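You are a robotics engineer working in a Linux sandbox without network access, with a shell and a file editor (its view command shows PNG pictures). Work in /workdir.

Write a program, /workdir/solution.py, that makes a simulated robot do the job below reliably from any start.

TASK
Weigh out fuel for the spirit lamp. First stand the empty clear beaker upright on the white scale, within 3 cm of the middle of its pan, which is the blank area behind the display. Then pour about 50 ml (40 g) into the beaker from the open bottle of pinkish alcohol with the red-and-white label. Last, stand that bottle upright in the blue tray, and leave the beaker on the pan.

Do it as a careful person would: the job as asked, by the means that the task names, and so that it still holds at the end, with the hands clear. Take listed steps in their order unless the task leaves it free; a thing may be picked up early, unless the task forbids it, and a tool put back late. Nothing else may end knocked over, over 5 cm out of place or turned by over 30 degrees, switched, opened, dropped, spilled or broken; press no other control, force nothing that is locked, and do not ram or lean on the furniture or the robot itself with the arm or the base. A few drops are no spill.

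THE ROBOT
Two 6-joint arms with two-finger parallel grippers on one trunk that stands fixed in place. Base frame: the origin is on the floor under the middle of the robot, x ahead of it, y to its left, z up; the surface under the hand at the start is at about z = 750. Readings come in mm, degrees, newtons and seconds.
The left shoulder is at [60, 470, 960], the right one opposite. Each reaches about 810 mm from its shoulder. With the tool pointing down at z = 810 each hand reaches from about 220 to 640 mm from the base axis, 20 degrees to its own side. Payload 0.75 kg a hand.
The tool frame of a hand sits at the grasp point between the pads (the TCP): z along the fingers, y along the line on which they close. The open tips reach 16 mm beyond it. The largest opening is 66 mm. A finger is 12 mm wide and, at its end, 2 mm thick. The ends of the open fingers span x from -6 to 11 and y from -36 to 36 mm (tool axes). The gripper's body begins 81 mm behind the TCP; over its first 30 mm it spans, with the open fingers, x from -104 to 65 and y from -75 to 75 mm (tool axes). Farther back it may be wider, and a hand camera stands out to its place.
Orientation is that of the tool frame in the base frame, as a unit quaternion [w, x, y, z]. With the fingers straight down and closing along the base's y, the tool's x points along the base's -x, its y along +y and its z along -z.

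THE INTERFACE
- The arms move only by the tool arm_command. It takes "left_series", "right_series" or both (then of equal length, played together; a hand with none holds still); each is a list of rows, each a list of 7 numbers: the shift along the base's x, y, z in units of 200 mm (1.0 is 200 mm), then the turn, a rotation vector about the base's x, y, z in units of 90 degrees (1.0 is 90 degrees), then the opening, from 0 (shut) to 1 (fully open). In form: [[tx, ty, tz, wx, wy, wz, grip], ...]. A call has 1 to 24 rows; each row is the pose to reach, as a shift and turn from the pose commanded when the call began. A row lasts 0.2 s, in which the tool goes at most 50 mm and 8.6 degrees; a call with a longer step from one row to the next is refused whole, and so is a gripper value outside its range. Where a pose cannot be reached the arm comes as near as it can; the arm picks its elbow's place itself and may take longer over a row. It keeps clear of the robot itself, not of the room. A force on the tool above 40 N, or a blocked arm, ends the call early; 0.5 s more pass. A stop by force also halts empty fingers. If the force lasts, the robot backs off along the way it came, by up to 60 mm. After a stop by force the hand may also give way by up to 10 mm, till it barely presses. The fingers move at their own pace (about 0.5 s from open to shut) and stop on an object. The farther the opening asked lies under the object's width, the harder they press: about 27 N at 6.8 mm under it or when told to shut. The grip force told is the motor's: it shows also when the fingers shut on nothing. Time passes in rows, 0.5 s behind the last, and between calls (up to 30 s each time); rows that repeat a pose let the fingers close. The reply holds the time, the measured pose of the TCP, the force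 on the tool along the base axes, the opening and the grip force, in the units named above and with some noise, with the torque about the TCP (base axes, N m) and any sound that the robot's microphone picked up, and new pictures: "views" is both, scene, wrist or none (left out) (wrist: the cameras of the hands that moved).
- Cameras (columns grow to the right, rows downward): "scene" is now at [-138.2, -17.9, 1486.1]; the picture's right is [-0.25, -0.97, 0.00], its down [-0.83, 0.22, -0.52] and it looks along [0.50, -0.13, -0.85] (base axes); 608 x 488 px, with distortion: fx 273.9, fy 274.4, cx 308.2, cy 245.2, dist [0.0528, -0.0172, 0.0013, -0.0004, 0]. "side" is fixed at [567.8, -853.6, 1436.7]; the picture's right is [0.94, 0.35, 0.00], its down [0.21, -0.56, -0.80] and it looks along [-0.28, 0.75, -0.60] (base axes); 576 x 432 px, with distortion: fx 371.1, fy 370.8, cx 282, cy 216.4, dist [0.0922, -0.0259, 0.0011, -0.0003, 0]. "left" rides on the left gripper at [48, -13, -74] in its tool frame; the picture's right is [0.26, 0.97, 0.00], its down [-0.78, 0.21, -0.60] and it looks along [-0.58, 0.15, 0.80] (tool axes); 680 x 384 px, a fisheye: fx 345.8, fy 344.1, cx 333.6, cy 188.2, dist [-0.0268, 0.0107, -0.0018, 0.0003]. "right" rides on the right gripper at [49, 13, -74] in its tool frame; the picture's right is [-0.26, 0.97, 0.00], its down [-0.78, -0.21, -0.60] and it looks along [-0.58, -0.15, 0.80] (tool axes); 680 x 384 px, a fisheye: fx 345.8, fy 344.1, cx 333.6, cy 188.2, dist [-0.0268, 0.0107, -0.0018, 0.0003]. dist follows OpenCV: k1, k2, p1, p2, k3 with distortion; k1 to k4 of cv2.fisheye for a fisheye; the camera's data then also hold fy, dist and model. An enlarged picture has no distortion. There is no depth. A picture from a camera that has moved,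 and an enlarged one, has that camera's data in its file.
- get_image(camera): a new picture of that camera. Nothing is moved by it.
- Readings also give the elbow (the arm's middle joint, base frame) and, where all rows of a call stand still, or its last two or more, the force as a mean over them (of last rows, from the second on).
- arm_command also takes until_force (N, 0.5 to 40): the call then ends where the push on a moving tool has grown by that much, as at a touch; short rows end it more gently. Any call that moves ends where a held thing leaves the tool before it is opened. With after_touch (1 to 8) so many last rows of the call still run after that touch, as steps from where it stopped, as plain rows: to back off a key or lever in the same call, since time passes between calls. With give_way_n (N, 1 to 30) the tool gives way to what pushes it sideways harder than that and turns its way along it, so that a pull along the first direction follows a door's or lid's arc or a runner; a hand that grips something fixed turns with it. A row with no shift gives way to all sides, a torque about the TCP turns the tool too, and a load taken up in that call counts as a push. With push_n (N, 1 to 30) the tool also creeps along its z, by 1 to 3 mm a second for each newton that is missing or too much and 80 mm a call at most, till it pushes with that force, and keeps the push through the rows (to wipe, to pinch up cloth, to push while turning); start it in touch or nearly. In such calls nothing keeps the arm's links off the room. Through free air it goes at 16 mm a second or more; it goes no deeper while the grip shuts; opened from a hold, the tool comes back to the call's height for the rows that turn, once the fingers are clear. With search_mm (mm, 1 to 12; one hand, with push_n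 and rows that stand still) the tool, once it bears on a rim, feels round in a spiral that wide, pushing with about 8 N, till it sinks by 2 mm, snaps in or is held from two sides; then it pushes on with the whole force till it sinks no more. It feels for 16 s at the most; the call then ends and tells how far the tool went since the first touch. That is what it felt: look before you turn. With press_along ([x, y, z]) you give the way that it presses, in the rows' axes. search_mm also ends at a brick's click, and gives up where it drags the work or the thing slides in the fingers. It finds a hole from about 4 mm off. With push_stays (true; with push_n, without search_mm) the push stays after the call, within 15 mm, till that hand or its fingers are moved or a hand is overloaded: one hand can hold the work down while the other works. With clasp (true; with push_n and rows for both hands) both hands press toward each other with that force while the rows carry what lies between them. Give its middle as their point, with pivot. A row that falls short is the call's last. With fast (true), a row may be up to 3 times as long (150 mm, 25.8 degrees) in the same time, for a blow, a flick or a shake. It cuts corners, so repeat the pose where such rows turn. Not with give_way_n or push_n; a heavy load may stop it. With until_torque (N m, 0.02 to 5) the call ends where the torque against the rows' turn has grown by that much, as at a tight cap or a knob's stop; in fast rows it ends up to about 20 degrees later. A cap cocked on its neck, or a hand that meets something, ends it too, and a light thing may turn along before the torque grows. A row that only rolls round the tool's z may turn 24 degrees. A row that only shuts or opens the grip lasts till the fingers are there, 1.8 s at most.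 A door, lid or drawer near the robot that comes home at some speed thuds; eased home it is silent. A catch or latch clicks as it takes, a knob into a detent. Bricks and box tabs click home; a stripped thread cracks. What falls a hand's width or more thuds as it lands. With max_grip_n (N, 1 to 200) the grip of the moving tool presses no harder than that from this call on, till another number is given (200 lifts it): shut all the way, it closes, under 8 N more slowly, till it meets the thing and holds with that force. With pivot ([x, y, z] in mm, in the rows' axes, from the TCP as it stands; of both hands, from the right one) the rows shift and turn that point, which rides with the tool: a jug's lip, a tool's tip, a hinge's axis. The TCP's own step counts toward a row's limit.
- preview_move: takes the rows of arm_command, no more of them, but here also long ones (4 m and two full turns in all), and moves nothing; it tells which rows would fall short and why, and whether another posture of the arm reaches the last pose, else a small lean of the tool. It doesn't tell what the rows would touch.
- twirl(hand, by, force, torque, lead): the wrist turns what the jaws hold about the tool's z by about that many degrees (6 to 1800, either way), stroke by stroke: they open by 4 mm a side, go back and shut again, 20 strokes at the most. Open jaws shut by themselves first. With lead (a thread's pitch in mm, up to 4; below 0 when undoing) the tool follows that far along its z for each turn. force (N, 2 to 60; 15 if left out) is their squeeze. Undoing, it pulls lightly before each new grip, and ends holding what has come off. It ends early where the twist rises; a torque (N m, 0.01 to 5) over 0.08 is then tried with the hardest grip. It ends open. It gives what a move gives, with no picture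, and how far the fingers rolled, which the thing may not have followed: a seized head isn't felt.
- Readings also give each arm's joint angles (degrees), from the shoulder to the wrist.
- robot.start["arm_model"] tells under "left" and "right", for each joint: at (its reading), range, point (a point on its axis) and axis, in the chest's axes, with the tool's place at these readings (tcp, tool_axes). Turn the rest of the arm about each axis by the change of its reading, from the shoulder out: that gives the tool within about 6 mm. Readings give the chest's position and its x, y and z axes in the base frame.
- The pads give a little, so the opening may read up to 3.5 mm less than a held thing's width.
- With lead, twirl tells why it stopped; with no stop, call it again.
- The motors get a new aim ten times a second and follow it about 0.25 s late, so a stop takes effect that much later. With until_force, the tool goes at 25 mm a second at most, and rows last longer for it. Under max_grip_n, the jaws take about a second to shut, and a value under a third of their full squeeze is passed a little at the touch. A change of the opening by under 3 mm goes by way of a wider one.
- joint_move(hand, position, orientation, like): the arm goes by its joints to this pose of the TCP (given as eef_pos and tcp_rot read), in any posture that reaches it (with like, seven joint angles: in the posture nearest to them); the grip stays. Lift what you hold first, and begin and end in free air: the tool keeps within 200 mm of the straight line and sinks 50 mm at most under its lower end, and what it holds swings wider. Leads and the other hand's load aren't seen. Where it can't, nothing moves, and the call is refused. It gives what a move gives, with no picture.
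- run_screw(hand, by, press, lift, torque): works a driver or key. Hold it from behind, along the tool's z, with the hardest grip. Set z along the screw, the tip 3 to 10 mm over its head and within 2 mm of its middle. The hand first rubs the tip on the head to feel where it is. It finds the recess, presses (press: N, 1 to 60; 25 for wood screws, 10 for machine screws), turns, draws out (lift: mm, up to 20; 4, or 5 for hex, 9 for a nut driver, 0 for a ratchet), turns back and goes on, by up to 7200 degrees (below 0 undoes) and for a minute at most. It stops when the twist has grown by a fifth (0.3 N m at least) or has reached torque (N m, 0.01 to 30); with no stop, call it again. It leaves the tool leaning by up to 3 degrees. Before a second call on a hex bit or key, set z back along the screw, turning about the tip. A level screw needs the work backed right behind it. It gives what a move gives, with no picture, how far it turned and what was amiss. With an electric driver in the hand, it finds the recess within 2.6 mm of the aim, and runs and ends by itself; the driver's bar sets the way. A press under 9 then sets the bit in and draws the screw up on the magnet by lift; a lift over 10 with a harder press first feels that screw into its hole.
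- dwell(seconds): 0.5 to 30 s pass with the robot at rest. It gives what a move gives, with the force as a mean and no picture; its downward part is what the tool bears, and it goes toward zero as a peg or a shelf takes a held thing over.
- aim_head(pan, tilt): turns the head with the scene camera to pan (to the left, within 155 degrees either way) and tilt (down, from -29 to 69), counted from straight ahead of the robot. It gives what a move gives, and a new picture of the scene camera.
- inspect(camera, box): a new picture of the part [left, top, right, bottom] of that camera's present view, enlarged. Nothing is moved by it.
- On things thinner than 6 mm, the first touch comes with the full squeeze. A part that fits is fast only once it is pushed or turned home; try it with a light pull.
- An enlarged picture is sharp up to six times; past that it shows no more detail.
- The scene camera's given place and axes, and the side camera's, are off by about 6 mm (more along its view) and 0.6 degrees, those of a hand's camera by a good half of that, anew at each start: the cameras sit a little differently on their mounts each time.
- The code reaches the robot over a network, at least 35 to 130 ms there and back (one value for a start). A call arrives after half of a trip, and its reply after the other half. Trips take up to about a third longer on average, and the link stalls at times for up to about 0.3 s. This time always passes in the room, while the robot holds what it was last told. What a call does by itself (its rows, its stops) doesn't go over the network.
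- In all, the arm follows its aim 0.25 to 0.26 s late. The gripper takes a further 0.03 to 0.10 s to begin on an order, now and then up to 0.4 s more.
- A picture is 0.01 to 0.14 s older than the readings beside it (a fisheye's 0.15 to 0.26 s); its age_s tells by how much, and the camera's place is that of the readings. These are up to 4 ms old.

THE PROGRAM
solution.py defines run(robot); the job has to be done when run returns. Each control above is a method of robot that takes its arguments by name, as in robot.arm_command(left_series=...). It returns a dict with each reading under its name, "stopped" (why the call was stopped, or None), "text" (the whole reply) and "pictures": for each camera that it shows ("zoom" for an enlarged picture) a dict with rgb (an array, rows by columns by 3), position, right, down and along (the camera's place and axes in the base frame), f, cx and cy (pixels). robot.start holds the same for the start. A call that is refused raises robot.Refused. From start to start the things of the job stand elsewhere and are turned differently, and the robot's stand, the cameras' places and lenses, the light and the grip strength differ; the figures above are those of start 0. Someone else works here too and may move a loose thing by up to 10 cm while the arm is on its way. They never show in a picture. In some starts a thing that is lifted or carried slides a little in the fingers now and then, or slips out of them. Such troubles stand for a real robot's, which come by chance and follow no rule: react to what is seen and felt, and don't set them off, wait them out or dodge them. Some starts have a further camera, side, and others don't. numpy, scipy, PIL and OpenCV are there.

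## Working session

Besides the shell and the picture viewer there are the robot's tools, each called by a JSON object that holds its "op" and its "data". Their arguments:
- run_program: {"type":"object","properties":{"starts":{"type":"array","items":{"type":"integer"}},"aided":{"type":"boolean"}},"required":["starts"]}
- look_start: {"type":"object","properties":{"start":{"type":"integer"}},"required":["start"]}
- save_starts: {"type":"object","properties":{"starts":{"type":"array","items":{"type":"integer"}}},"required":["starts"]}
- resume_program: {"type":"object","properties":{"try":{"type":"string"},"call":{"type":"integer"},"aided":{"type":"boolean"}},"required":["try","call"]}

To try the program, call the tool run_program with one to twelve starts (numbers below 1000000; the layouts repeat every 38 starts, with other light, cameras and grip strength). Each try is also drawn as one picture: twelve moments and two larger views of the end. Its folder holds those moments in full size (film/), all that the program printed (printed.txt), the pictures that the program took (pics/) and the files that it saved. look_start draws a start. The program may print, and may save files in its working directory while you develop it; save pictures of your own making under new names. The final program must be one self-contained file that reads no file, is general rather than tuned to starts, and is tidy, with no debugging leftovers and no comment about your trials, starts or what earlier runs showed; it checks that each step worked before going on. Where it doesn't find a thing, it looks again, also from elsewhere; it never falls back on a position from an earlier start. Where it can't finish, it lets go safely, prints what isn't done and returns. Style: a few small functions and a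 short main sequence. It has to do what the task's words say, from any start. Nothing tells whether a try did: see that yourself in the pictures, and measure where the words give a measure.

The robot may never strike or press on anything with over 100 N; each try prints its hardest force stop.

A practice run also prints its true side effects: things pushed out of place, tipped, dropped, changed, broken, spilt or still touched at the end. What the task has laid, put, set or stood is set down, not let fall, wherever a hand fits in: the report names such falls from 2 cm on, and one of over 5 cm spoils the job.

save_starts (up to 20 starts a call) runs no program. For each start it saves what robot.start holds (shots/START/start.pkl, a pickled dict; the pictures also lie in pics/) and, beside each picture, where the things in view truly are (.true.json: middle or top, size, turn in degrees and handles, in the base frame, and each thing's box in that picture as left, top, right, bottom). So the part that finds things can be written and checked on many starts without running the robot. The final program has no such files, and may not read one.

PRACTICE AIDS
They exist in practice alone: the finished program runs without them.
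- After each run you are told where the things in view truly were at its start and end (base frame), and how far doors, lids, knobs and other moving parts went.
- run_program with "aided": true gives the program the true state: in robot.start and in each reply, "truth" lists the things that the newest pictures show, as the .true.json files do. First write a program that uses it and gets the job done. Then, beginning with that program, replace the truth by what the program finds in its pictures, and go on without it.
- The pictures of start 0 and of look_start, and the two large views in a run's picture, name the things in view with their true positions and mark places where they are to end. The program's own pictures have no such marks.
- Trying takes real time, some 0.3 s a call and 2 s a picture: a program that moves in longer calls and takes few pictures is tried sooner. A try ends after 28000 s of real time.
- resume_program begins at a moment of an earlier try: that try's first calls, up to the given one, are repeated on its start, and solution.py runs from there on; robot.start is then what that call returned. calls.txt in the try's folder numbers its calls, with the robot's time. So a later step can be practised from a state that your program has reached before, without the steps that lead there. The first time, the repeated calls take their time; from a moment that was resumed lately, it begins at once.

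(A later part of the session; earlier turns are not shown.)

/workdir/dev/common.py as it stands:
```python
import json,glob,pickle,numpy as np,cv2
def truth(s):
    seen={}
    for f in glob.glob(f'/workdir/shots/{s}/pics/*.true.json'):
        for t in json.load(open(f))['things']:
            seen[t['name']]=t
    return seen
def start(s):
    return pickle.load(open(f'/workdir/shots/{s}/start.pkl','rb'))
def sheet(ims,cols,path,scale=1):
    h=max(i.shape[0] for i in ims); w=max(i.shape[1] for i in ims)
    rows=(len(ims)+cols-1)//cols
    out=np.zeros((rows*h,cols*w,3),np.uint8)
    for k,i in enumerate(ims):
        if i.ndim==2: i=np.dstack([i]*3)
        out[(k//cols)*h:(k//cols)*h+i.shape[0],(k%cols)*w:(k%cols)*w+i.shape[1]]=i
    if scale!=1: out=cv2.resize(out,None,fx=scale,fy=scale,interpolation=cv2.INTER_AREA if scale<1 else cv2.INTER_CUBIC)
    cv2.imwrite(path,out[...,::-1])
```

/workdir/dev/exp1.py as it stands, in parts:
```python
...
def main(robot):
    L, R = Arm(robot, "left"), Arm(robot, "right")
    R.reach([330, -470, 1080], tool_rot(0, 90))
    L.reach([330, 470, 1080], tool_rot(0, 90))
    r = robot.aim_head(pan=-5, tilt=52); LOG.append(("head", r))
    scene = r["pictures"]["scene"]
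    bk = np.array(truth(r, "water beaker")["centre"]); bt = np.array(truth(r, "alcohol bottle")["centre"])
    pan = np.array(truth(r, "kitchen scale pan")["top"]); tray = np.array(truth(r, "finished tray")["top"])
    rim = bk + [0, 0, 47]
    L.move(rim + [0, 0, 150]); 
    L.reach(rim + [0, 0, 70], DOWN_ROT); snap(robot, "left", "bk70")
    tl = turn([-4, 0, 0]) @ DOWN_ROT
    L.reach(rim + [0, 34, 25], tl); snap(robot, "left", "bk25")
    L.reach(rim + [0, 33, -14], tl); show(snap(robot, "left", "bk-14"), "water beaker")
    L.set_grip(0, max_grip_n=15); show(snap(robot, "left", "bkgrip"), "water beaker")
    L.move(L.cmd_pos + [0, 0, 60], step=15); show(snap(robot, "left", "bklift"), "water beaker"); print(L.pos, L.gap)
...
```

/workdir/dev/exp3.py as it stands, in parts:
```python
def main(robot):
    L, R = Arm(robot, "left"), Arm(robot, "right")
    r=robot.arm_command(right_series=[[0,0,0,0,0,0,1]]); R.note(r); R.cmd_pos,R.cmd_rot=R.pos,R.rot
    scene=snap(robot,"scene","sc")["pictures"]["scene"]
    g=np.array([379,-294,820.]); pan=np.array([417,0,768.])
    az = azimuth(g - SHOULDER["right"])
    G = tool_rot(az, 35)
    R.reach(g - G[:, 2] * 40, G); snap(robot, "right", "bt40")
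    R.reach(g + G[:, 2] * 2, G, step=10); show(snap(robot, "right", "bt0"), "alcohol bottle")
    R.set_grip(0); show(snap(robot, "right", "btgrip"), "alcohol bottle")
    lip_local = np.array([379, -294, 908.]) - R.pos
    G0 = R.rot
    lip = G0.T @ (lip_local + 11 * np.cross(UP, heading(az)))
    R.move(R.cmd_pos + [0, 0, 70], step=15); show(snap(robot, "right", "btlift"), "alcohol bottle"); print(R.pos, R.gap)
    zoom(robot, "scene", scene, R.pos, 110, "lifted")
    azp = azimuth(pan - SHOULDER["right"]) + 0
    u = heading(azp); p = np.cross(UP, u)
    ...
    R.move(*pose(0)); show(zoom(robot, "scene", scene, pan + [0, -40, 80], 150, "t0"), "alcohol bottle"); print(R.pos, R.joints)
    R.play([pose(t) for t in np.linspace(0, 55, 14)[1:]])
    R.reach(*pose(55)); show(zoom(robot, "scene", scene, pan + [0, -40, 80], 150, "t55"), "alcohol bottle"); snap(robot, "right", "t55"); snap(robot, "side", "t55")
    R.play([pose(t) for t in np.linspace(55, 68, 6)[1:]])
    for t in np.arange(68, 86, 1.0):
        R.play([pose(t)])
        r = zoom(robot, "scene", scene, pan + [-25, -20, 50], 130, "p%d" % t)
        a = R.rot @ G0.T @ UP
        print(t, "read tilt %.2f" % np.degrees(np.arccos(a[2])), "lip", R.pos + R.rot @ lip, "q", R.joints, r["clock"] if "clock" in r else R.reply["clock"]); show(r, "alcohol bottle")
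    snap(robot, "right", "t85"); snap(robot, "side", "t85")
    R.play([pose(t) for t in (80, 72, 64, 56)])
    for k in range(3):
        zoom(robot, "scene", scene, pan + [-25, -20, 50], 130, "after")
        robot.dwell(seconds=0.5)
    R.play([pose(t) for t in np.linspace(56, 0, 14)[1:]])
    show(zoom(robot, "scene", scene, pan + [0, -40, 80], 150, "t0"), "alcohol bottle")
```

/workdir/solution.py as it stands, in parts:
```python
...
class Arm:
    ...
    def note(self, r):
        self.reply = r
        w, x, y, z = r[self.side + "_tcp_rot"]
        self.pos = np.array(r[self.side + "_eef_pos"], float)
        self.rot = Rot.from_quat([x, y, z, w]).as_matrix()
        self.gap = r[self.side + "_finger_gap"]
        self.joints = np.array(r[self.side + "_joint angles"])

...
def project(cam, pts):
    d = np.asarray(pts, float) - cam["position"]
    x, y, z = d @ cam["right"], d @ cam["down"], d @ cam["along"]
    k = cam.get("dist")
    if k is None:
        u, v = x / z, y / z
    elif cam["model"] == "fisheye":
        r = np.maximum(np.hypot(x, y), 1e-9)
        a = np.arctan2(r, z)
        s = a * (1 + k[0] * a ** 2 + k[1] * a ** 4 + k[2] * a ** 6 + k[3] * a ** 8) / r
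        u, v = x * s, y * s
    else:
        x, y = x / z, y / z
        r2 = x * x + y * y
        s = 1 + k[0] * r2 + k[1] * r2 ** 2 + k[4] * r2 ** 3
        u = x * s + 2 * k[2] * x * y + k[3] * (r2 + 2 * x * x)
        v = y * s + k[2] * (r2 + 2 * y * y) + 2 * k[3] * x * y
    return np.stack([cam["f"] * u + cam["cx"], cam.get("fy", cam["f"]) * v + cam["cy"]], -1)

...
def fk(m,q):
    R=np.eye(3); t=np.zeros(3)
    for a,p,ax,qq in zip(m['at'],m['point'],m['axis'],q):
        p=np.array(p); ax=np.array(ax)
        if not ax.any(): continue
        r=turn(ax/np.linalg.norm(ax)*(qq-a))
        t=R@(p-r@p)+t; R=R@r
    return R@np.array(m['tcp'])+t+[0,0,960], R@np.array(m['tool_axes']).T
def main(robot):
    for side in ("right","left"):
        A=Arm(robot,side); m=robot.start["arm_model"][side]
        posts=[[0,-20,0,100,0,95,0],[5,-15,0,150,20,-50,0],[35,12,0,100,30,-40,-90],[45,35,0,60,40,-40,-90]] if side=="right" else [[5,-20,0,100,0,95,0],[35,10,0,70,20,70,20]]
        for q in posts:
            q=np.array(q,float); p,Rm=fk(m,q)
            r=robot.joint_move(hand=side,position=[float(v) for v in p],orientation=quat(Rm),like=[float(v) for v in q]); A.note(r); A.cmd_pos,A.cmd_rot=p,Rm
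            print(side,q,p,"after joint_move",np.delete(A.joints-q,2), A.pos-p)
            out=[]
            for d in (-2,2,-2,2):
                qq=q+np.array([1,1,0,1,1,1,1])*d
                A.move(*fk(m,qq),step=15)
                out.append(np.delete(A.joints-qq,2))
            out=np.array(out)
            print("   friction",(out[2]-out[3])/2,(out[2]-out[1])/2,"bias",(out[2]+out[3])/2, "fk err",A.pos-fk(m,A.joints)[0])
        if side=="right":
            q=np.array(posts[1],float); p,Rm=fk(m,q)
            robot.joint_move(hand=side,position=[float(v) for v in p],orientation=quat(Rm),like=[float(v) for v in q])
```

```bash
cd /workdir/dev; cat > p_geom.py <<'EOF'
import cv2
import numpy as np
from scipy import ndimage
from scipy.optimize import least_squares
from scipy.spatial.transform import Rotation

UP = np.array([0.0, 0.0, 1.0])


def turn(degrees):
    """Rotation matrix of a rotation vector in degrees."""
    return Rotation.from_rotvec(np.array(degrees, float), degrees=True).as_matrix()


def turn_between(a, b):
    """Rotation vector in degrees that takes orientation a to b."""
    return Rotation.from_matrix(b @ a.T).as_rotvec(degrees=True)


def unit(v):
    return v / np.linalg.norm(v, axis=-1, keepdims=True)


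def heading(degrees):
    return np.array([np.cos(np.radians(degrees)), np.sin(np.radians(degrees)), 0.0])


def azimuth(v):
    return float(np.degrees(np.arctan2(v[1], v[0])))


def angle(a, b):
    return float(np.degrees(np.arccos(np.clip(unit(a) @ unit(b), -1, 1))))


def flat(v):
    return np.array([v[0], v[1], 0.0])


def tool_rot(bearing, pitch, roll=0.0):
    """Fingers toward `bearing`, `pitch` below level, rolled about their own axis."""
    return turn(UP * bearing) @ turn([0, 90 + pitch, 0]) @ turn(UP * roll)


def project(cam, points):
    """Pixels of base-frame points in a plain, fisheye or enlarged picture."""
    d = np.asarray(points, float) - cam["position"]
    x, y, z = d @ cam["right"], d @ cam["down"], d @ cam["along"]
    k = cam.get("dist")
    if k is None:
        u, v = x / z, y / z
    elif cam["model"] == "fisheye":
        r = np.maximum(np.hypot(x, y), 1e-9)
        a = np.arctan2(r, z)
        s = a * np.polyval([k[3], k[2], k[1], k[0], 1], a * a) / r
        u, v = x * s, y * s
    else:
        x, y = x / z, y / z
        r2 = x * x + y * y
        s = np.polyval([k[4], k[1], k[0], 1], r2)
        u = x * s + 2 * k[2] * x * y + k[3] * (r2 + 2 * x * x)
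        v = y * s + k[2] * (r2 + 2 * y * y) + 2 * k[3] * x * y
    return np.stack([cam["f"] * u + cam["cx"], cam.get("fy", cam["f"]) * v + cam["cy"]], -1)
EOF
cat > p_arm.py <<'EOF'


class Arm:
    """One arm, moved along straight lines with its joints' sag and friction made up for."""

    def __init__(self, robot, side):
        self.robot, self.side = robot, side
        model = robot.start["arm_model"][side]
        chest = np.array(robot.start["chest position"])
        self.used = np.linalg.norm(model["axis"], axis=1) > 0
        self.axes = unit(np.array(model["axis"])[self.used])
        self.points = np.array(model["point"])[self.used] + chest
        self.home = np.array(model["at"])[self.used]
        self.home_pose = np.array(model["tcp"]) + chest, Rotation.from_matrix(np.transpose(model["tool_axes"])).as_matrix()
        self.shoulder = self.points[1]
        # How far each joint's command must lead it, on the way down (row 0) and up (row 1) its range.
        self.lead = np.array([[-0.2, -1.6, -0.9, -0.15, -0.4, -0.2], [0.2, -0.1, 0.1, 0.15, 0.2, 0.2]])
        self.way = np.zeros(6)
        self.grip = 1.0
        self.note(robot.start)
        self.aim = self.pos, self.rot
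        self.sent = self.pos, self.rot

    def forward(self, joints):
        """Tool position, orientation and Jacobian (mm and degrees) at these joint angles."""
        rot, shift, frames = np.eye(3), np.zeros(3), []
        for axis, point, step in zip(self.axes, self.points, turn(self.axes * (joints - self.home)[:, None])):
            frames.append((rot @ axis, rot @ point + shift))
            shift, rot = shift + rot @ (point - step @ point), rot @ step
        pos = rot @ self.home_pose[0] + shift
        axes, points = np.transpose(frames, (1, 0, 2))
        return pos, rot @ self.home_pose[1], np.c_[np.radians(np.cross(axes, pos - points)), axes].T

    def inverse(self, pos, rot, joints):
        """Joint angles for a pose, in the posture nearest to `joints`."""
        for _ in range(30):
            p, r, jac = self.forward(joints)
            miss = np.r_[pos - p, turn_between(r, rot)]
            if np.abs(miss).max() < 0.01:
                break
            step = np.linalg.solve(jac.T @ jac + 1e-3 * np.eye(6), jac.T @ miss)
            joints = joints + step * min(1, 15 / np.abs(step).max())
        return joints

    def note(self, reply):
        w, x, y, z = reply[self.side + "_tcp_rot"]
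        self.pos = np.array(reply[self.side + "_eef_pos"], float)
        self.rot = Rotation.from_quat([x, y, z, w]).as_matrix()
        self.gap = reply[self.side + "_finger_gap"]
        self.joints = self.inverse(self.pos, self.rot, np.array(reply[self.side + "_joint angles"])[self.used])
        self.reply = reply

    def leading(self):
        return self.lead.mean(0) + self.way * np.diff(self.lead, axis=0)[0] / 2

    def send(self, poses, **options):
        """Plays raw commanded poses; False if the robot stopped or fell short."""
        for first in range(0, len(poses), 20):
            part = poses[first:first + 20]
            rows = [np.r_[(p - self.sent[0]) / 200, turn_between(self.sent[1], r) / 90, self.grip].tolist() for p, r in part]
            self.note(self.robot.arm_command(**{self.side + "_series": rows}, **options))
            self.sent = part[-1]
            if self.reply["stopped"] or np.linalg.norm(self.sent[0] - self.pos) > 50:
                self.aim = self.pos, self.rot
                self.sent = self.forward(self.joints + self.leading())[:2]
                return False
        return True

    def follow(self, poses, learn=True, **options):
        """Takes the tool through poses, one a row, and learns the leads from where it ends."""
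        joints, commands, last = self.joints, [], self.sent
        for pose in poses:
            new = self.inverse(*pose, joints)
            self.way = np.clip(self.way + (new - joints) / 0.08, -1, 1)
            joints = new
            command = self.forward(joints + self.leading())[:2]
            commands += line(last, command, 48, 8.2)
            last = command
        self.aim = poses[-1]
        if not self.send(commands, **options):
            return False
        if learn:
            share = np.array([1 - self.way, 1 + self.way]) / 2
            self.lead += 0.8 * share * np.clip(joints - self.joints, -1, 1)
        return True

    def move(self, pos, rot=None, step=30, **options):
        """An eased straight move of about `step` mm a row."""
        return self.follow(line(self.aim, (pos, self.aim[1] if rot is None else rot), step, 5, ease=True), **options)

    def reach(self, pos, rot=None, step=30, within=1.5):
        """A move that is corrected until the readings agree with it."""
        arrived = self.move(pos, rot, step)
        for _ in range(4):
            if not arrived or np.linalg.norm(pos - self.pos) < within:
                break
            arrived = self.follow([self.aim])
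        return arrived

    def change_posture(self, joints):
        pos, rot, _ = self.forward(np.array(joints, float))
        like = np.zeros(len(self.used))
        like[self.used] = joints
        self.note(self.robot.joint_move(hand=self.side, position=pos.tolist(), like=like.tolist(),
                                        orientation=np.roll(Rotation.from_matrix(rot).as_quat(), 1).tolist()))
        self.aim = self.sent = pos, rot

    def set_grip(self, opening, **options):
        self.grip = opening
        self.send([self.sent] * 2, **options)


def line(start, end, step, degrees, ease=False):
    """Poses from `start` (left out) to `end`, on average no farther apart than the given steps."""
    shift, twist = end[0] - start[0], turn_between(start[1], end[1])
    count = int(max(np.linalg.norm(shift) / step, np.linalg.norm(twist) / degrees)) + 1
    parts = np.arange(1, count + 1) / count
    if ease:
        parts = parts * parts * (3 - 2 * parts)
    return [(start[0] + s * shift, turn(s * twist) @ start[1]) for s in parts]
EOF
cat > p_rec.py <<'EOF'


# ---- development recorder
import pickle, time, sys, io
class Recorder:
    def __init__(self, robot):
        self.r, self.log, self.tag = robot, [], ""
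        self.start, self.Refused, self.last = robot.start, robot.Refused, robot.start
        self.out = open("trace.txt", "w")
        self.known = {t["name"]: t for t in robot.start.get("truth", [])}
    def __getattr__(self, name):
        def call(**kw):
            who = sys._getframe(1)
            stack = []
            while who and who.f_code.co_name != "run":
                stack.append(who.f_code.co_name); who = who.f_back
            r = getattr(self.r, name)(**kw)
            self.last = r
            self.known.update({t["name"]: t for t in r.get("truth", [])})
            keep = dict(r)
            keep["pictures"] = {k: dict(p, rgb=cv2.imencode(".png", p["rgb"], [cv2.IMWRITE_PNG_COMPRESSION, 0])[1] if False else p["rgb"]) for k, p in r["pictures"].items()}
            self.log.append(dict(n=len(self.log) + 1, call=name, args=kw, reply=keep, tag=self.tag, stack=stack[::-1]))
            extra = [l for l in r["text"].split("\n") if not l.startswith(("left", "right", "chest", "head", "clock")) and "cx and cy" not in l]
            side = "left" if "left_series" in kw or kw.get("hand") == "left" else "right"
            tr = {t["name"]: t for t in r.get("truth", [])}.get("water beaker" if side == "left" else "alcohol bottle")
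            if name in ("arm_command", "joint_move"):
                info = "%s %s gap %s F %s q %s" % (side, r[side + "_eef_pos"], r[side + "_finger_gap"], r[side + "_ft_force"], r[side + "_joint angles"])
                if tr: info += " TRUE %s tilt %s foot %s" % (tr["centre"], tr["tilt"], tr["foot_top_z"][0])
            else:
                info = str({k: v for k, v in kw.items()})
            print("#%d %s %s [%s] %s %s" % (len(self.log), r.get("clock", ""), name, "/".join(stack[::-1][1:3]), info, extra or ""), file=self.out, flush=True)
            return r
        return call
def dbg(*a):
    print("    ", *a, file=REC.out, flush=True)
np.set_printoptions(precision=1, suppress=True, linewidth=200)
_run = run
def run(robot):
    global REC
    REC = Recorder(robot)
    try:
        _run(REC)
    finally:
        for l in REC.log:
            for p in l["reply"]["pictures"].values():
                p["rgb"] = cv2.imencode(".png", p["rgb"])[1]
        pickle.dump(REC.log, open("log.pkl", "wb"))
EOF
cat > exp5.py <<'EOF'


def T(robot, name, key="centre"):
    return np.array(robot.known[name][key], float)

def zoom(robot, name, cam, p, half, tag=""):
    c = project(cam, p)
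    h = half * cam["f"] / np.linalg.norm(np.array(p) - cam["position"])
    robot.tag = tag
    return robot.inspect(camera=name, box=[int(c[0] - h * 1.25), int(c[1] - h), int(c[0] + h * 1.25), int(c[1] + h)])

def snap(robot, name, tag):
    robot.tag = tag
    return robot.get_image(camera=name)

def run(robot):
    L, R = Arm(robot, "left"), Arm(robot, "right")
    L.change_posture([0, -20, 100, 0, 95, 0])
    R.change_posture([-5, -20, 100, 0, 95, 0])
    R.change_posture([-5, -12, 158, 0, -56, 0])
    robot.tag = "head"
    scene = robot.aim_head(pan=-6, tilt=50)["pictures"]["scene"]
    bk, pan, bt, tray = T(robot, "water beaker"), T(robot, "kitchen scale pan", "top"), T(robot, "alcohol bottle"), T(robot, "finished tray", "top")
    zoom(robot, "scene", scene, pan + [-18, 0, 0], 125, "scale"); zoom(robot, "scene", scene, bk, 90, "beaker")
    zoom(robot, "scene", scene, bt, 100, "bottle"); zoom(robot, "scene", scene, tray, 100, "tray")
    far = np.linalg.norm(flat(pan - L.shoulder))
    pitch = float(np.interp(far, [540, 640, 705, 760], [75, 66, 50, 30]))
    bearing = azimuth(pan - L.shoulder) - 20
    G = tool_rot(bearing, pitch); side = -G[:, 1]
    G = turn(np.cross(UP, side) * 4) @ G
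    rim = bk + [0, 0, 47]
    dbg("pitch", pitch, "far", far, "side", side, G[:, 2])
    look = rim - 70 * G[:, 2] + 12 * G[:, 0] * np.cos(np.radians(pitch)) * 2
    L.move(flat(look) + UP * 1000, G)
    L.reach(look, G); snap(robot, "left", "bk_look")
    pinch = T(robot, "water beaker") + [0, 0, 47] + 33 * side - UP * 11
    L.grip = 0.75
    L.reach(pinch - 45 * G[:, 2] + UP * 5, G); snap(robot, "left", "bk_near")
    L.reach(pinch, G, step=12)
    L.set_grip(0, max_grip_n=20)
    L.move(pinch + UP * 45, step=12); snap(robot, "left", "bk_held")
    over = pan + UP * (95 - 11 + 25) + 33 * side
    L.reach(over); snap(robot, "left", "bk_over"); zoom(robot, "scene", scene, pan + [-18, 0, 20], 135, "over")
    L.move(over - UP * 10, step=5)
    L.move(over - UP * 35, step=3, learn=False, until_force=4)
    L.set_grip(0.5)
    L.move(L.aim[0] - 45 * G[:, 2] + UP * 25, step=12)
    L.grip = 1.0
    L.move(flat(L.aim[0]) + UP * 1020)
    L.change_posture([0, -20, 100, 0, 95, 0])
    zoom(robot, "scene", scene, pan + [-18, 0, 20], 135, "placed")

    bt = T(robot, "alcohol bottle"); g = flat(bt) + UP * 820
    far = np.linalg.norm(flat(bt - R.shoulder)); W = 199 * np.cos(np.radians(25)) + 60
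    off = np.degrees(np.arccos(np.clip((far ** 2 + W ** 2 - 135 ** 2) / (2 * far * W), -1, 1)))
    az = azimuth(bt - R.shoulder) + off
    u = heading(az); G = tool_rot(az, 25)
    dbg("off", off, far)
    R.move(g - 60 * u + UP * 170, tool_rot(az, 5))
    R.reach(g - 60 * u + UP * 10, G); snap(robot, "right", "bt_look")
    R.reach(g - 35 * u, G); snap(robot, "right", "bt_near")
    R.reach(g + 2 * u, G, step=10)
    R.set_grip(0); snap(robot, "right", "bt_grip")
    G0 = R.rot
    mouth = G0.T @ (T(robot, "alcohol bottle") + UP * 79 - R.pos); foot = G0.T @ (T(robot, "alcohol bottle") - UP * 79 - R.pos); axis = G0.T @ UP
    R.move(R.aim[0] + UP * 65, step=15); snap(robot, "right", "bt_held")
    rim = T(robot, "water beaker") + UP * 47.5
    h = azimuth(rim - R.shoulder) - 12
    def pose(roll):
        rot = tool_rot(h, np.interp(roll, [0, 70], [25, 12]), -roll)
        out = unit(flat(tool_rot(h, 12, -95) @ axis))
        back, high = np.interp(roll, [0, 50, 75], [80, 45, 12]), np.interp(roll, [0, 50, 75], [110, 80, 62])
        return rim - out * back + UP * high - rot @ mouth, rot
    R.move(*pose(0)); zoom(robot, "scene", scene, rim + [0, -30, 30], 110, "t0")
    R.follow([pose(t) for t in np.linspace(0, 75, 16)[1:]])
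    R.reach(*pose(75), within=3); zoom(robot, "scene", scene, rim + [0, -10, 30], 75, "t75"); snap(robot, "right", "t75"); snap(robot, "side", "t75")
    base = R.sent
    def rolled(d): return base[0], base[1] @ turn(UP * -d)
    R.send([rolled(d) for d in (3, 6, 9, 11)])
    for d in np.arange(11.7, 26, 0.7):
        R.send([rolled(d)])
        dbg("roll", 75 + d, "read tilt", angle(R.rot @ axis, UP))
        zoom(robot, "scene", scene, pan + [-45, 0, 45], 100, "pour")
    snap(robot, "side", "poured")
    R.send([rolled(d) for d in (20, 12, 4, -4)])
    for k in range(3):
        zoom(robot, "scene", scene, pan + [-45, 0, 45], 100, "after"); robot.dwell(seconds=0.5)
    R.follow([pose(t) for t in np.linspace(70, 0, 15)[1:]])
    tray = T(robot, "finished tray", "top")
    G = tool_rot(azimuth(tray - R.shoulder) - 12, 25)
    R.reach(tray + UP * 60 - G @ foot, G, within=3); zoom(robot, "scene", scene, tray + UP * 90, 130, "overtray"); snap(robot, "right", "overtray")
    R.move(tray + UP * 15 - G @ foot, step=8)
    R.move(tray - UP * 15 - G @ foot, step=3, learn=False, until_force=4)
    R.set_grip(1.0); snap(robot, "right", "released")
    R.move(R.aim[0] - 70 * unit(flat(G[:, 2])) + UP * 15, step=10); snap(robot, "right", "left_it")
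    R.move(R.aim[0] + UP * 130, tool_rot(azimuth(tray - R.shoulder) - 12, 5))
    R.change_posture([-5, -12, 158, 0, -56, 0])
    zoom(robot, "scene", scene, tray + UP * 70, 120, "end"); zoom(robot, "scene", scene, pan + [-18, 0, 20], 135, "endscale")
EOF
cat p_geom.py p_arm.py exp5.py p_rec.py > ../solution.py
cat >> common.py <<'EOF'
def load(run):
    log=pickle.load(open(f'/workdir/runs/{run}/log.pkl','rb'))
    for l in log:
        for p in l['reply']['pictures'].values():
            p['rgb']=cv2.imdecode(p['rgb'],1); l['pic']=p
        l['truth']={t['name']:t for t in l['reply'].get('truth',[])}
    return log
def fit_h(i,h): return cv2.resize(i,None,fx=h/i.shape[0],fy=h/i.shape[0],interpolation=cv2.INTER_AREA)
EOF
python3 -c "
from common import *
exec(open('/workdir/solution.py').read())
class Rb: start=start(0)
A=Arm(Rb,'right')
print(A.joints,A.forward(np.array([-5,-12,158,0,-56,0.]))[:2], tool_rot(0,90))
import time;t=time.time();print(A.inverse(A.pos+[20,10,0],A.rot,A.joints),time.time()-t)
"
```

```text
[50.3  8.3 77.2  0.1 95.1 50.2] (array([ 422.1, -501.8, 1017.1]), array([[ 0. ,  0.1,  1. ],
       [ 0. ,  1. , -0.1],
       [-1. ,  0. ,  0. ]])) [[-1.  0.  0.]
 [ 0.  1.  0.]
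 [-0.  0. -1.]]
[49.1 12.6 71.3  0.1 96.7 49. ] 0.006401538848876953
```

{"op": "run_program", "data": {"starts": [2,14], "aided": true}}

```text
start 2: the program ran to its end; ended at 109 s after 134 calls; force stops 0; side effects: none; picture: runs/007_start2/film.png
truly, at the start (base frame, mm): water beaker middle [297.0, 51.0, 798.0], turned 164.0 degrees; kitchen scale pan top [418.0, -134.0, 768.0], turned -90.0 degrees; alcohol bottle middle [336.0, -442.0, 829.0], turned -92.0 degrees; finished tray top [560.0, -319.0, 754.0], turned 2.0 degrees; kitchen scale tare button middle [314.0, -189.0, 769.0], slid to -0.0 (shut 0.0, open 2.0); kitchen scale middle [400.0, -134.0, 759.0], turned -90.0 degrees; blue job tray middle [560.0, -319.0, 765.0], turned 2.0 degrees
truly, at the end (base frame, mm): water beaker middle [420.0, -143.0, 816.0], turned -177.0 degrees; kitchen scale pan top [418.0, -134.0, 768.0], turned -90.0 degrees; alcohol bottle middle [554.0, -325.0, 833.0], turned -126.0 degrees; finished tray top [560.0, -319.0, 754.0], turned 2.0 degrees; yellow note middle [692.0, -582.0, 1027.0], turned -90.0 degrees; white plastic dish middle [705.0, -564.0, 1067.0], turned -90.0 degrees; beige note middle [693.0, -697.0, 1012.0], turned -90.0 degrees; blue job tray middle [560.0, -319.0, 765.0], turned 2.0 degrees; black phone middle [713.0, -430.0, 829.0], turned -46.0 degrees; grey phone stand middle [709.0, -541.0, 766.0], turned -96.0 degrees; cream note middle [685.0, -778.0, 1012.0], turned -90.0 degrees; kitchen scale tare button middle [314.0, -189.0, 769.0], slid to -0.0 (shut 0.0, open 2.0); bagged cast middle [751.0, -625.0, 796.0], turned 60.0 degrees; yellow study cast middle [787.0, -680.0, 1074.0], turned -100.0 degrees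; mint cast with wax rim middle [583.0, -787.0, 766.0], turned -88.0 degrees; tooth case lid middle [700.0, -708.0, 780.0], turned to -0.0 degrees (shut 0.0, open 150.0)
truly, parts that move: kitchen scale tare button slides from 0 (shut) to 2 (open) mm: -0 at the start, -0 to -0 on the way, -0 at the end; top bench drawer unit drawer slides from 0 (shut) to 495 (open) mm: 0 at the start, 0 to 0 on the way, 0 at the end; articulator upper arm turns from 0 (shut) to 115 (open) degrees: -0 at the start, -0 to -0 on the way, -0 at the end; tooth case lid turns from 0 (shut) to 150 (open) degrees: -0 at the start, -0 to -0 on the way, -0 at the end

start 14: the program ran to its end; ended at 97 s after 119 calls; force stops 0; side effects: none; picture: runs/007_start14/film.png
truly, at the start (base frame, mm): water beaker middle [305.0, 295.0, 798.0], turned 157.0 degrees; kitchen scale pan top [418.0, 104.0, 768.0], turned -90.0 degrees; alcohol bottle middle [325.0, -60.0, 829.0], turned 51.0 degrees; finished tray top [623.0, -97.0, 754.0], turned -26.0 degrees; kitchen scale tare button middle [314.0, 49.0, 769.0], slid to -0.0 (shut 0.0, open 2.0); kitchen scale middle [400.0, 104.0, 759.0], turned -90.0 degrees; green mixing bowl middle [580.0, 214.0, 788.0], turned -90.0 degrees; plaster mixing spatula middle [633.0, 95.0, 755.0], turned -28.0 degrees; articulator upper arm middle [701.0, 264.0, 804.0], turned to -0.0 degrees (shut 0.0, open 115.0); brass hinge articulator middle [715.0, 264.0, 785.0], turned -90.0 degrees; top bench drawer unit drawer middle [499.0, 150.0, 636.0], slid to 0.0 (shut 0.0, open 495.0)
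truly, at the end (base frame, mm): water beaker middle [424.0, 103.0, 816.0], turned 155.0 degrees; kitchen scale pan top [418.0, 104.0, 768.0], turned -90.0 degrees; alcohol bottle middle [619.0, -101.0, 833.0], turned 12.0 degrees; finished tray top [623.0, -97.0, 754.0], turned -26.0 degrees; yellow note middle [692.0, -532.0, 1027.0], turned -90.0 degrees; white plastic dish middle [705.0, -514.0, 1067.0], turned -90.0 degrees; beige note middle [693.0, -647.0, 1012.0], turned -90.0 degrees; cream note middle [685.0, -728.0, 1012.0], turned -90.0 degrees; black phone middle [713.0, -380.0, 829.0], turned -46.0 degrees; mint cast with wax rim middle [582.0, -738.0, 766.0], turned -88.0 degrees; grey phone stand middle [708.0, -491.0, 766.0], turned -96.0 degrees; tooth case lid middle [700.0, -658.0, 780.0], turned to -0.0 degrees (shut 0.0, open 150.0); yellow study cast middle [787.0, -630.0, 1074.0], turned -100.0 degrees; grinding bur middle [665.0, -733.0, 786.0], turned 149.0 degrees; tooth case middle [700.0, -658.0, 772.0], turned -86.0 degrees; grinding bur middle [670.0, -712.0, 782.0], turned 1.0 degrees
truly, parts that move: kitchen scale tare button slides from 0 (shut) to 2 (open) mm: -0 at the start, -0 to -0 on the way, -0 at the end; articulator upper arm turns from 0 (shut) to 115 (open) degrees: -0 at the start, -0 to -0 on the way, -0 at the end; top bench drawer unit drawer slides from 0 (shut) to 495 (open) mm: 0 at the start, 0 to 0 on the way, 0 at the end; tooth case lid turns from 0 (shut) to 150 (open) degrees: -0 at the start, -0 to -0 on the way, -0 at the end; tooth case lid turns from 0 (shut) to 150 (open) degrees: -0 at the start, -0 to -0 on the way, -0 at the end; tooth case lid turns from 0 (shut) to 150 (open) degrees: -0 at the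 start, -0 to -0 on the way, -0 at the end
```

```bash
cd /workdir; grep -v -e inspect -e "read tilt" -e get_image runs/007_start2/trace.txt | sed -e 's/arm_command//' -e 's/, / /g' -e 's/\.0 / /g' | awk 'NR<42 || NR>62' | cut -c1-260; cd dev; python3 -c "
from common import *
for r in ('007_start2','007_start14'):
    log=load(r)
    ims=[l['pic']['rgb'] for l in log if 'pic' in l and l['tag'] not in ('pour','after','head','scale','beaker','bottle','tray')]
    sheet([fit_h(i,270) for i in ims],5,f'/workdir/pics/{r}.png',0.8)
"
```

```text
#1 1.1 joint_move [] left [331.2 469.6 1109.4] gap 66 F [11.5 -0.9 6.4] q [0.1 -18.5 0 99.8 0 94.9 -0.1] TRUE [297 51 798.0] tilt 0 foot 750 
#2 2.6 joint_move [] right [328.5 -492.2 1110.4] gap 66 F [11.3 -0.3 9.1] q [-4.7 -18.8 0 99.9 -0.1 95.2 0.1] TRUE [336 -442 829.0] tilt 0 foot 750 
#3 6.3 joint_move [] right [423.1 -502.4 1015.7] gap 66 F [4.1 -2 6.7] q [-5 -11.8 0 157.8 0.2 -55.7 -0.1] TRUE [336 -442 829.0] tilt 0 foot 750 
#4 7.7 aim_head [] {'pan': -6 'tilt': 50} 
     pitch 50.71622847390438 far 702.0903218247635 side [-1.  -0.2 -0. ] [ 0.2 -0.6 -0.8]
#9 12.3  [follow/send] left [284.4 105.8 1001.8] gap 66 F [-6.5 10.4 -1.3] q [51.9 -6 0 117.2 25.5 34.1 -45.8] TRUE [297 51 798.0] tilt 0 foot 750 
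#10 13.7  [move/follow] left [283.6 104.8 889.8] gap 66 F [1.7 -1.3 4.9] q [52.1 6.2 0 127.5 57.2 16.5 -80.4] TRUE [297 51 798.0] tilt 0 foot 750 
#12 14.7  [move/follow] left [259.2 72.5 874.6] gap 50 F [-4.9 9.9 4.4] q [59.1 10.3 0 125.8 61.7 11 -78.6] TRUE [297 51 798.0] tilt 0 foot 750 
#13 15.5  [follow/send] left [257.4 70.8 874.7] gap 50 F [-1.8 6.7 2.4] q [59.5 10.4 0 125.7 61.8 10.6 -78.5] TRUE [297 51 798.0] tilt 0 foot 750 
#14 16.2  [follow/send] left [257.1 72.7 873.2] gap 50 F [0.3 -4.5 0.8] q [59.1 10.4 0 125.7 59.6 11.5 -77.1] TRUE [297 51 798.0] tilt 0 foot 750 
#16 17.9  [move/follow] left [263.8 45.6 834.2] gap 50 F [-4.1 11.3 6.8] q [60.8 19.9 0 121.1 86.7 8.5 -104.4] TRUE [298 55 799.0] tilt 3 foot 750 
#17 20.5  [send] left [264.7 43.6 834.7] gap 6.1 F [-0.1 4 4.2] q [60.8 20.1 0 120.9 89 8.4 -106.7] TRUE [302 64 801.0] tilt 7 foot 748 
#18 21.9  [follow/send] left [265.1 45.3 874.9] gap 5.8 F [-1.6 -1.9 -8.8] q [60.6 14.1 0 119.4 46.3 11.9 -62.2] TRUE [301 56 843.0] tilt 6 foot 791 
#20 24.1  [move/follow] left [383.6 -139.1 869.3] gap 5.8 F [-15.2 24.3 1.1] q [59.3 53.2 0 49.7 14.5 40.3 -29.7] TRUE [415 -134 840.0] tilt 7 foot 787 
#21 24.9  [follow/send] left [385.7 -141.2 873.6] gap 5.8 F [-5.4 7.4 -5.9] q [59.1 53.5 0 48.6 15.5 40.8 -30.1] TRUE [417 -137 844.0] tilt 8 foot 791 
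#22 25.7  [follow/send] left [385.4 -138.1 869.8] gap 5.8 F [10.3 -17.3 -4.9] q [59.1 53.4 0 49.1 14.8 41 -29.4] TRUE [417 -133 840.0] tilt 7 foot 788 
#23 26.5  [follow/send] left [384.8 -138.2 870.1] gap 5.8 F [11 -16.4 -5.1] q [59.1 53.3 0 49.2 15 40.9 -30.5] TRUE [417 -134 841.0] tilt 7 foot 788 
#24 27.4  [follow/send] left [386.6 -140.2 878.4] gap 5.8 F [16.2 -25.8 -4.6] q [59.1 52.7 0 49.3 14.8 40.3 -29.8] TRUE [419 -136 850.0] tilt 8 foot 796 
#27 28.7  [follow/send] left [384.1 -141 863.0] gap 5.8 F [3.1 -3.7 4.2] q [59.2 54.1 0 49.4 15.9 39.6 -30.7] TRUE [416 -137 834.0] tilt 7 foot 781 
#28 29.7  [follow/send] left [383.9 -140.7 861.4] gap 5.8 F [0.7 -2.1 -1.1] q [59.2 54.1 0 49.6 15.8 39.4 -30.6] TRUE [416 -136 832.0] tilt 7 foot 779 ["stopped in row 1 (left hand): the force on the tool changed by as much as was asked; the commanded pose now
#29 30.9  [send] left [383.4 -140.4 861.0] gap 32.6 F [9.5 -14.4 -0.9] q [59.2 54.1 0 49.7 15.9 39.4 -30.6] TRUE [419 -146 816.0] tilt 0 foot 768 
#30 32.7  [follow/send] left [377 -113.4 935.8] gap 32.6 F [13.6 -22.7 -1.9] q [58.3 41.8 0 59 16.3 41.3 -31.5] TRUE [419 -146 816.0] tilt 0 foot 768 
#31 34.3  [follow/send] left [377.3 -113 1022.7] gap 65.6 F [-7 12.3 -7.5] q [58.4 41.3 0 42.7 11.9 58.2 -25.0] TRUE [419 -146 816.0] tilt 0 foot 768 
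#32 36.2 joint_move [] left [331 467.9 1110.2] gap 65.6 F [12.1 -0.8 6.1] q [0.5 -18.7 0 99.9 0 94.7 0.1] TRUE [419 -146 816.0] tilt 0 foot 768 
     off 29.10291081312157 277.5262510106026
#34 38.7  [follow/send] right [286.7 -477.1 991.5] gap 66 F [-1.7 10.8 1.5] q [-62.3 -14.8 0 163.5 -98.8 -89.4 30.6] TRUE [336 -442 829.0] tilt 0 foot 750 
#35 40.5  [move/follow] right [289.1 -477.9 830.5] gap 66 F [-3.8 4.2 8.3] q [-54 22.8 0 163.6 -86 -65.1 -7.5] TRUE [336 -442 829.0] tilt 0 foot 750 
#36 41.3  [follow/send] right [288.7 -478.2 827.9] gap 66 F [5.4 -6.3 4.1] q [-54.1 23.7 0 163.6 -85.4 -65 -9.2] TRUE [336 -442 829.0] tilt 0 foot 750 
#37 42.2  [follow/send] right [288.3 -479 831.6] gap 66 F [3.9 -4.8 -12.8] q [-54.8 22.8 0 163.9 -86 -65.4 -7.9] TRUE [336 -442 829.0] tilt 0 foot 750 
#38 42.9  [follow/send] right [288.2 -478.8 831.8] gap 66 F [2 -3.8 -12.9] q [-54.8 22.8 0 163.9 -86 -65.5 -7.8] TRUE [336 -442 829.0] tilt 0 foot 750 
#39 43.7  [follow/send] right [288.2 -478.7 831.9] gap 66 F [0.4 -3.3 -5.2] q [-54.8 22.7 0 164 -86 -65.5 -7.8] TRUE [336 -442 829.0] tilt 0 foot 750 
#41 44.6  [move/follow] right [308.3 -465.5 823.6] gap 66 F [-4.1 2.2 9.7] q [-44.7 25.9 0 163.1 -74.9 -67.2 -11.0] TRUE [336 -442 829.0] tilt 0 foot 750 
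#42 45.3  [follow/send] right [309.2 -462.8 821.2] gap 66 F [-4.6 0.5 10.1] q [-43.6 26.7 0 163 -73.7 -67.4 -10.8] TRUE [336 -442 829.0] tilt 0 foot 750 
#43 46.1  [follow/send] right [308.2 -463.8 820.1] gap 66 F [-2.7 5.6 9.0] q [-44.2 27 0 162.8 -74.4 -67.3 -10.6] TRUE [336 -442 829.0] tilt 0 foot 750 
#44 46.9  [follow/send] right [307.6 -463.6 819.3] gap 66 F [2.5 -4.1 5.4] q [-44.3 27.2 0 162.8 -74.7 -67.2 -10.7] TRUE [336 -442 829.0] tilt 0 foot 750 
#45 47.8  [follow/send] right [310.5 -465.5 827.4] gap 66 F [2.2 -4.8 -14.6] q [-44.1 24.6 0 163 -74.9 -67.1 -10.1] TRUE [336 -442 829.0] tilt 0 foot 750 
#47 49.2  [move/follow] right [340.1 -443.9 823.1] gap 66 F [-7.3 2.6 -8.8] q [-30.6 25.4 0 160.3 -63.2 -67.6 -7.4] TRUE [338 -441 829.0] tilt 0 foot 750 
#48 50  [follow/send] right [339 -442.5 819.6] gap 66 F [6.2 -5.9 5.0] q [-30 26.5 0 160.6 -61.8 -68.1 -7.7] TRUE [337 -440 829.0] tilt 0 foot 750 
#49 50.8  [follow/send] right [336.8 -439.3 819.1] gap 66 F [3.9 -5.3 -15.0] q [-29.6 26.5 0 160.9 -61.8 -68 -6.7] TRUE [334 -437 829.0] tilt 0 foot 750 
#50 51.6  [follow/send] right [337.2 -443.6 820.6] gap 66 F [-0.5 2.5 7.5] q [-30.7 26.5 0 160.9 -62.3 -68.5 -7.3] TRUE [334 -437 829.0] tilt 0 foot 750 
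#51 52.3  [follow/send] right [336.3 -442 818.2] gap 66 F [-7.9 1.8 -4.5] q [-30.2 26.6 0 160.9 -62.1 -67.7 -7.4] TRUE [334 -437 829.0] tilt 0 foot 750 
#90 77.7  [] right [506 -208.3 916.8] gap 53 F [2.9 3.8 -9.5] q [30.7 23.4 0 127.4 1.1 -51.3 -94.8] TRUE [493 -198 919.0] tilt 92 foot 879 
#92 78.6  [] right [506 -208.3 917.1] gap 53 F [2.2 1.3 -6.9] q [30.7 23.4 0 127.4 1.1 -51.3 -95.4] TRUE [493 -198 919.0] tilt 93 foot 879 
#94 79.5  [] right [506.1 -208.3 917.3] gap 53 F [2.4 2.1 -6.0] q [30.7 23.4 0 127.4 1.1 -51.4 -96.3] TRUE [493 -198 920.0] tilt 93 foot 878 
#96 80.3  [] right [506.2 -208.5 917.5] gap 53 F [1.8 1.9 -7.1] q [30.7 23.4 0 127.4 1.1 -51.4 -97.0] TRUE [493 -198 920.0] tilt 94 foot 877 
#98 81.2  [] right [506.7 -208.5 918.0] gap 53 F [2.1 1.6 -5.1] q [30.7 23.3 0 127.4 1.1 -51.5 -97.6] TRUE [493 -198 920.0] tilt 95 foot 877 
#100 82.1  [] right [506.8 -208.6 918.2] gap 52.9 F [0.9 0.6 -6.8] q [30.7 23.3 0 127.4 1.1 -51.5 -98.6] TRUE [493 -198 920.0] tilt 96 foot 876 
#102 82.9  [] right [506.8 -208.5 918.1] gap 52.9 F [0.6 1.5 -9.6] q [30.7 23.3 0 127.4 1.1 -51.4 -98.9] TRUE [493 -198 920.0] tilt 96 foot 876 
#104 83.8  [] right [506.9 -208.6 918.3] gap 52.9 F [1.3 0.5 -8.4] q [30.7 23.3 0 127.4 1.1 -51.4 -100.0] TRUE [493 -198 920.0] tilt 97 foot 875 
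#106 84.6  [] right [506.9 -208.5 918.2] gap 52.9 F [0.1 1.4 -9.4] q [30.7 23.3 0 127.3 1.1 -51.3 -100.2] TRUE [493 -198 920.0] tilt 97 foot 874 
#108 85.6  [] right [507 -208.5 918.5] gap 52.9 F [1.3 1.3 -8.6] q [30.7 23.3 0 127.3 1 -51.3 -101.2] TRUE [493 -198 920.0] tilt 98 foot 873 
#111 87.2  [] right [507.7 -210 918.9] gap 52.9 F [2.4 0.4 -7.9] q [30.9 23.2 0 127.3 2.5 -51.4 -72.9] TRUE [495 -199 924.0] tilt 72 foot 862 
#113 88.4 dwell [] {'seconds': 0.5} 
#115 89.5 dwell [] {'seconds': 0.5} 
#117 90.7 dwell [] {'seconds': 0.5} 
#118 94  [send] right [488.2 -196.1 885.6] gap 52.9 F [-3.1 -2.1 -10.6] q [34.8 20.3 0 125.3 11.4 -30 -8.4] TRUE [482 -190 895.0] tilt 3 foot 814 
#119 95.8  [move/follow] right [560 -333.1 871.8] gap 52.9 F [-13.2 -4.2 3.7] q [21.9 24.2 0 121.4 33.9 -32.2 -22.5] TRUE [556 -327 882.0] tilt 4 foot 801 
#120 96.6  [follow/send] right [562.1 -331.6 879.7] gap 52.9 F [6.5 4 -9.6] q [21.6 23.5 0 121.4 32 -32.2 -21.8] TRUE [558 -325 890.0] tilt 4 foot 809 
#121 97.4  [follow/send] right [562 -332.1 882.9] gap 52.9 F [13.6 5.9 -8.6] q [21.6 23.1 0 121.5 32 -32.2 -21.8] TRUE [558 -325 893.0] tilt 4 foot 812 
#122 98.2  [follow/send] right [559.6 -330.8 881.9] gap 52.9 F [8.2 4 -1.0] q [21.6 23 0 122.2 30.3 -32.8 -20.1] TRUE [555 -324 892.0] tilt 3 foot 811 
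#125 100.2  [follow/send] right [559.7 -328.5 835.2] gap 52.9 F [-10.7 -4.4 7.3] q [21.7 31 0 121.5 25 -39 -13.5] TRUE [555 -321 846.0] tilt 3 foot 765 
#126 101.3  [follow/send] right [559.9 -328.8 834.7] gap 52.9 F [-7.9 -2.9 0.6] q [21.7 31 0 121.4 25.3 -38.7 -13.7] TRUE [555 -322 845.0] tilt 3 foot 764 ["stopped in row 1 (right hand): the force on the tool changed by as much as was asked; the commanded pos
#127 103.3  [send] right [559.6 -328.6 834.2] gap 66 F [-0.6 -0.4 -2.3] q [21.7 31 0 121.4 25.3 -38.6 -13.7] TRUE [556 -325 833.0] tilt 0 foot 754 
#129 105.6  [follow/send] right [488.6 -337.4 854.4] gap 66 F [11.7 3.7 -9.6] q [26.5 21.2 0 136.5 31 -44.6 -11.4] TRUE [554 -325 833.0] tilt 0 foot 754 
#131 107.2  [follow/send] right [490.6 -328 982.8] gap 66 F [11.2 4.8 -6.1] q [27.2 7.6 0 139.5 25.4 -55.4 -16.1] TRUE [554 -325 833.0] tilt 0 foot 754 
#132 108.7 joint_move [] right [424.1 -501.3 1010.3] gap 66 F [11.3 0.1 -8.5] q [-5.1 -10.8 0 157.8 -0.4 -55.9 0.2] TRUE [554 -325 833.0] tilt 0 foot 754 
```

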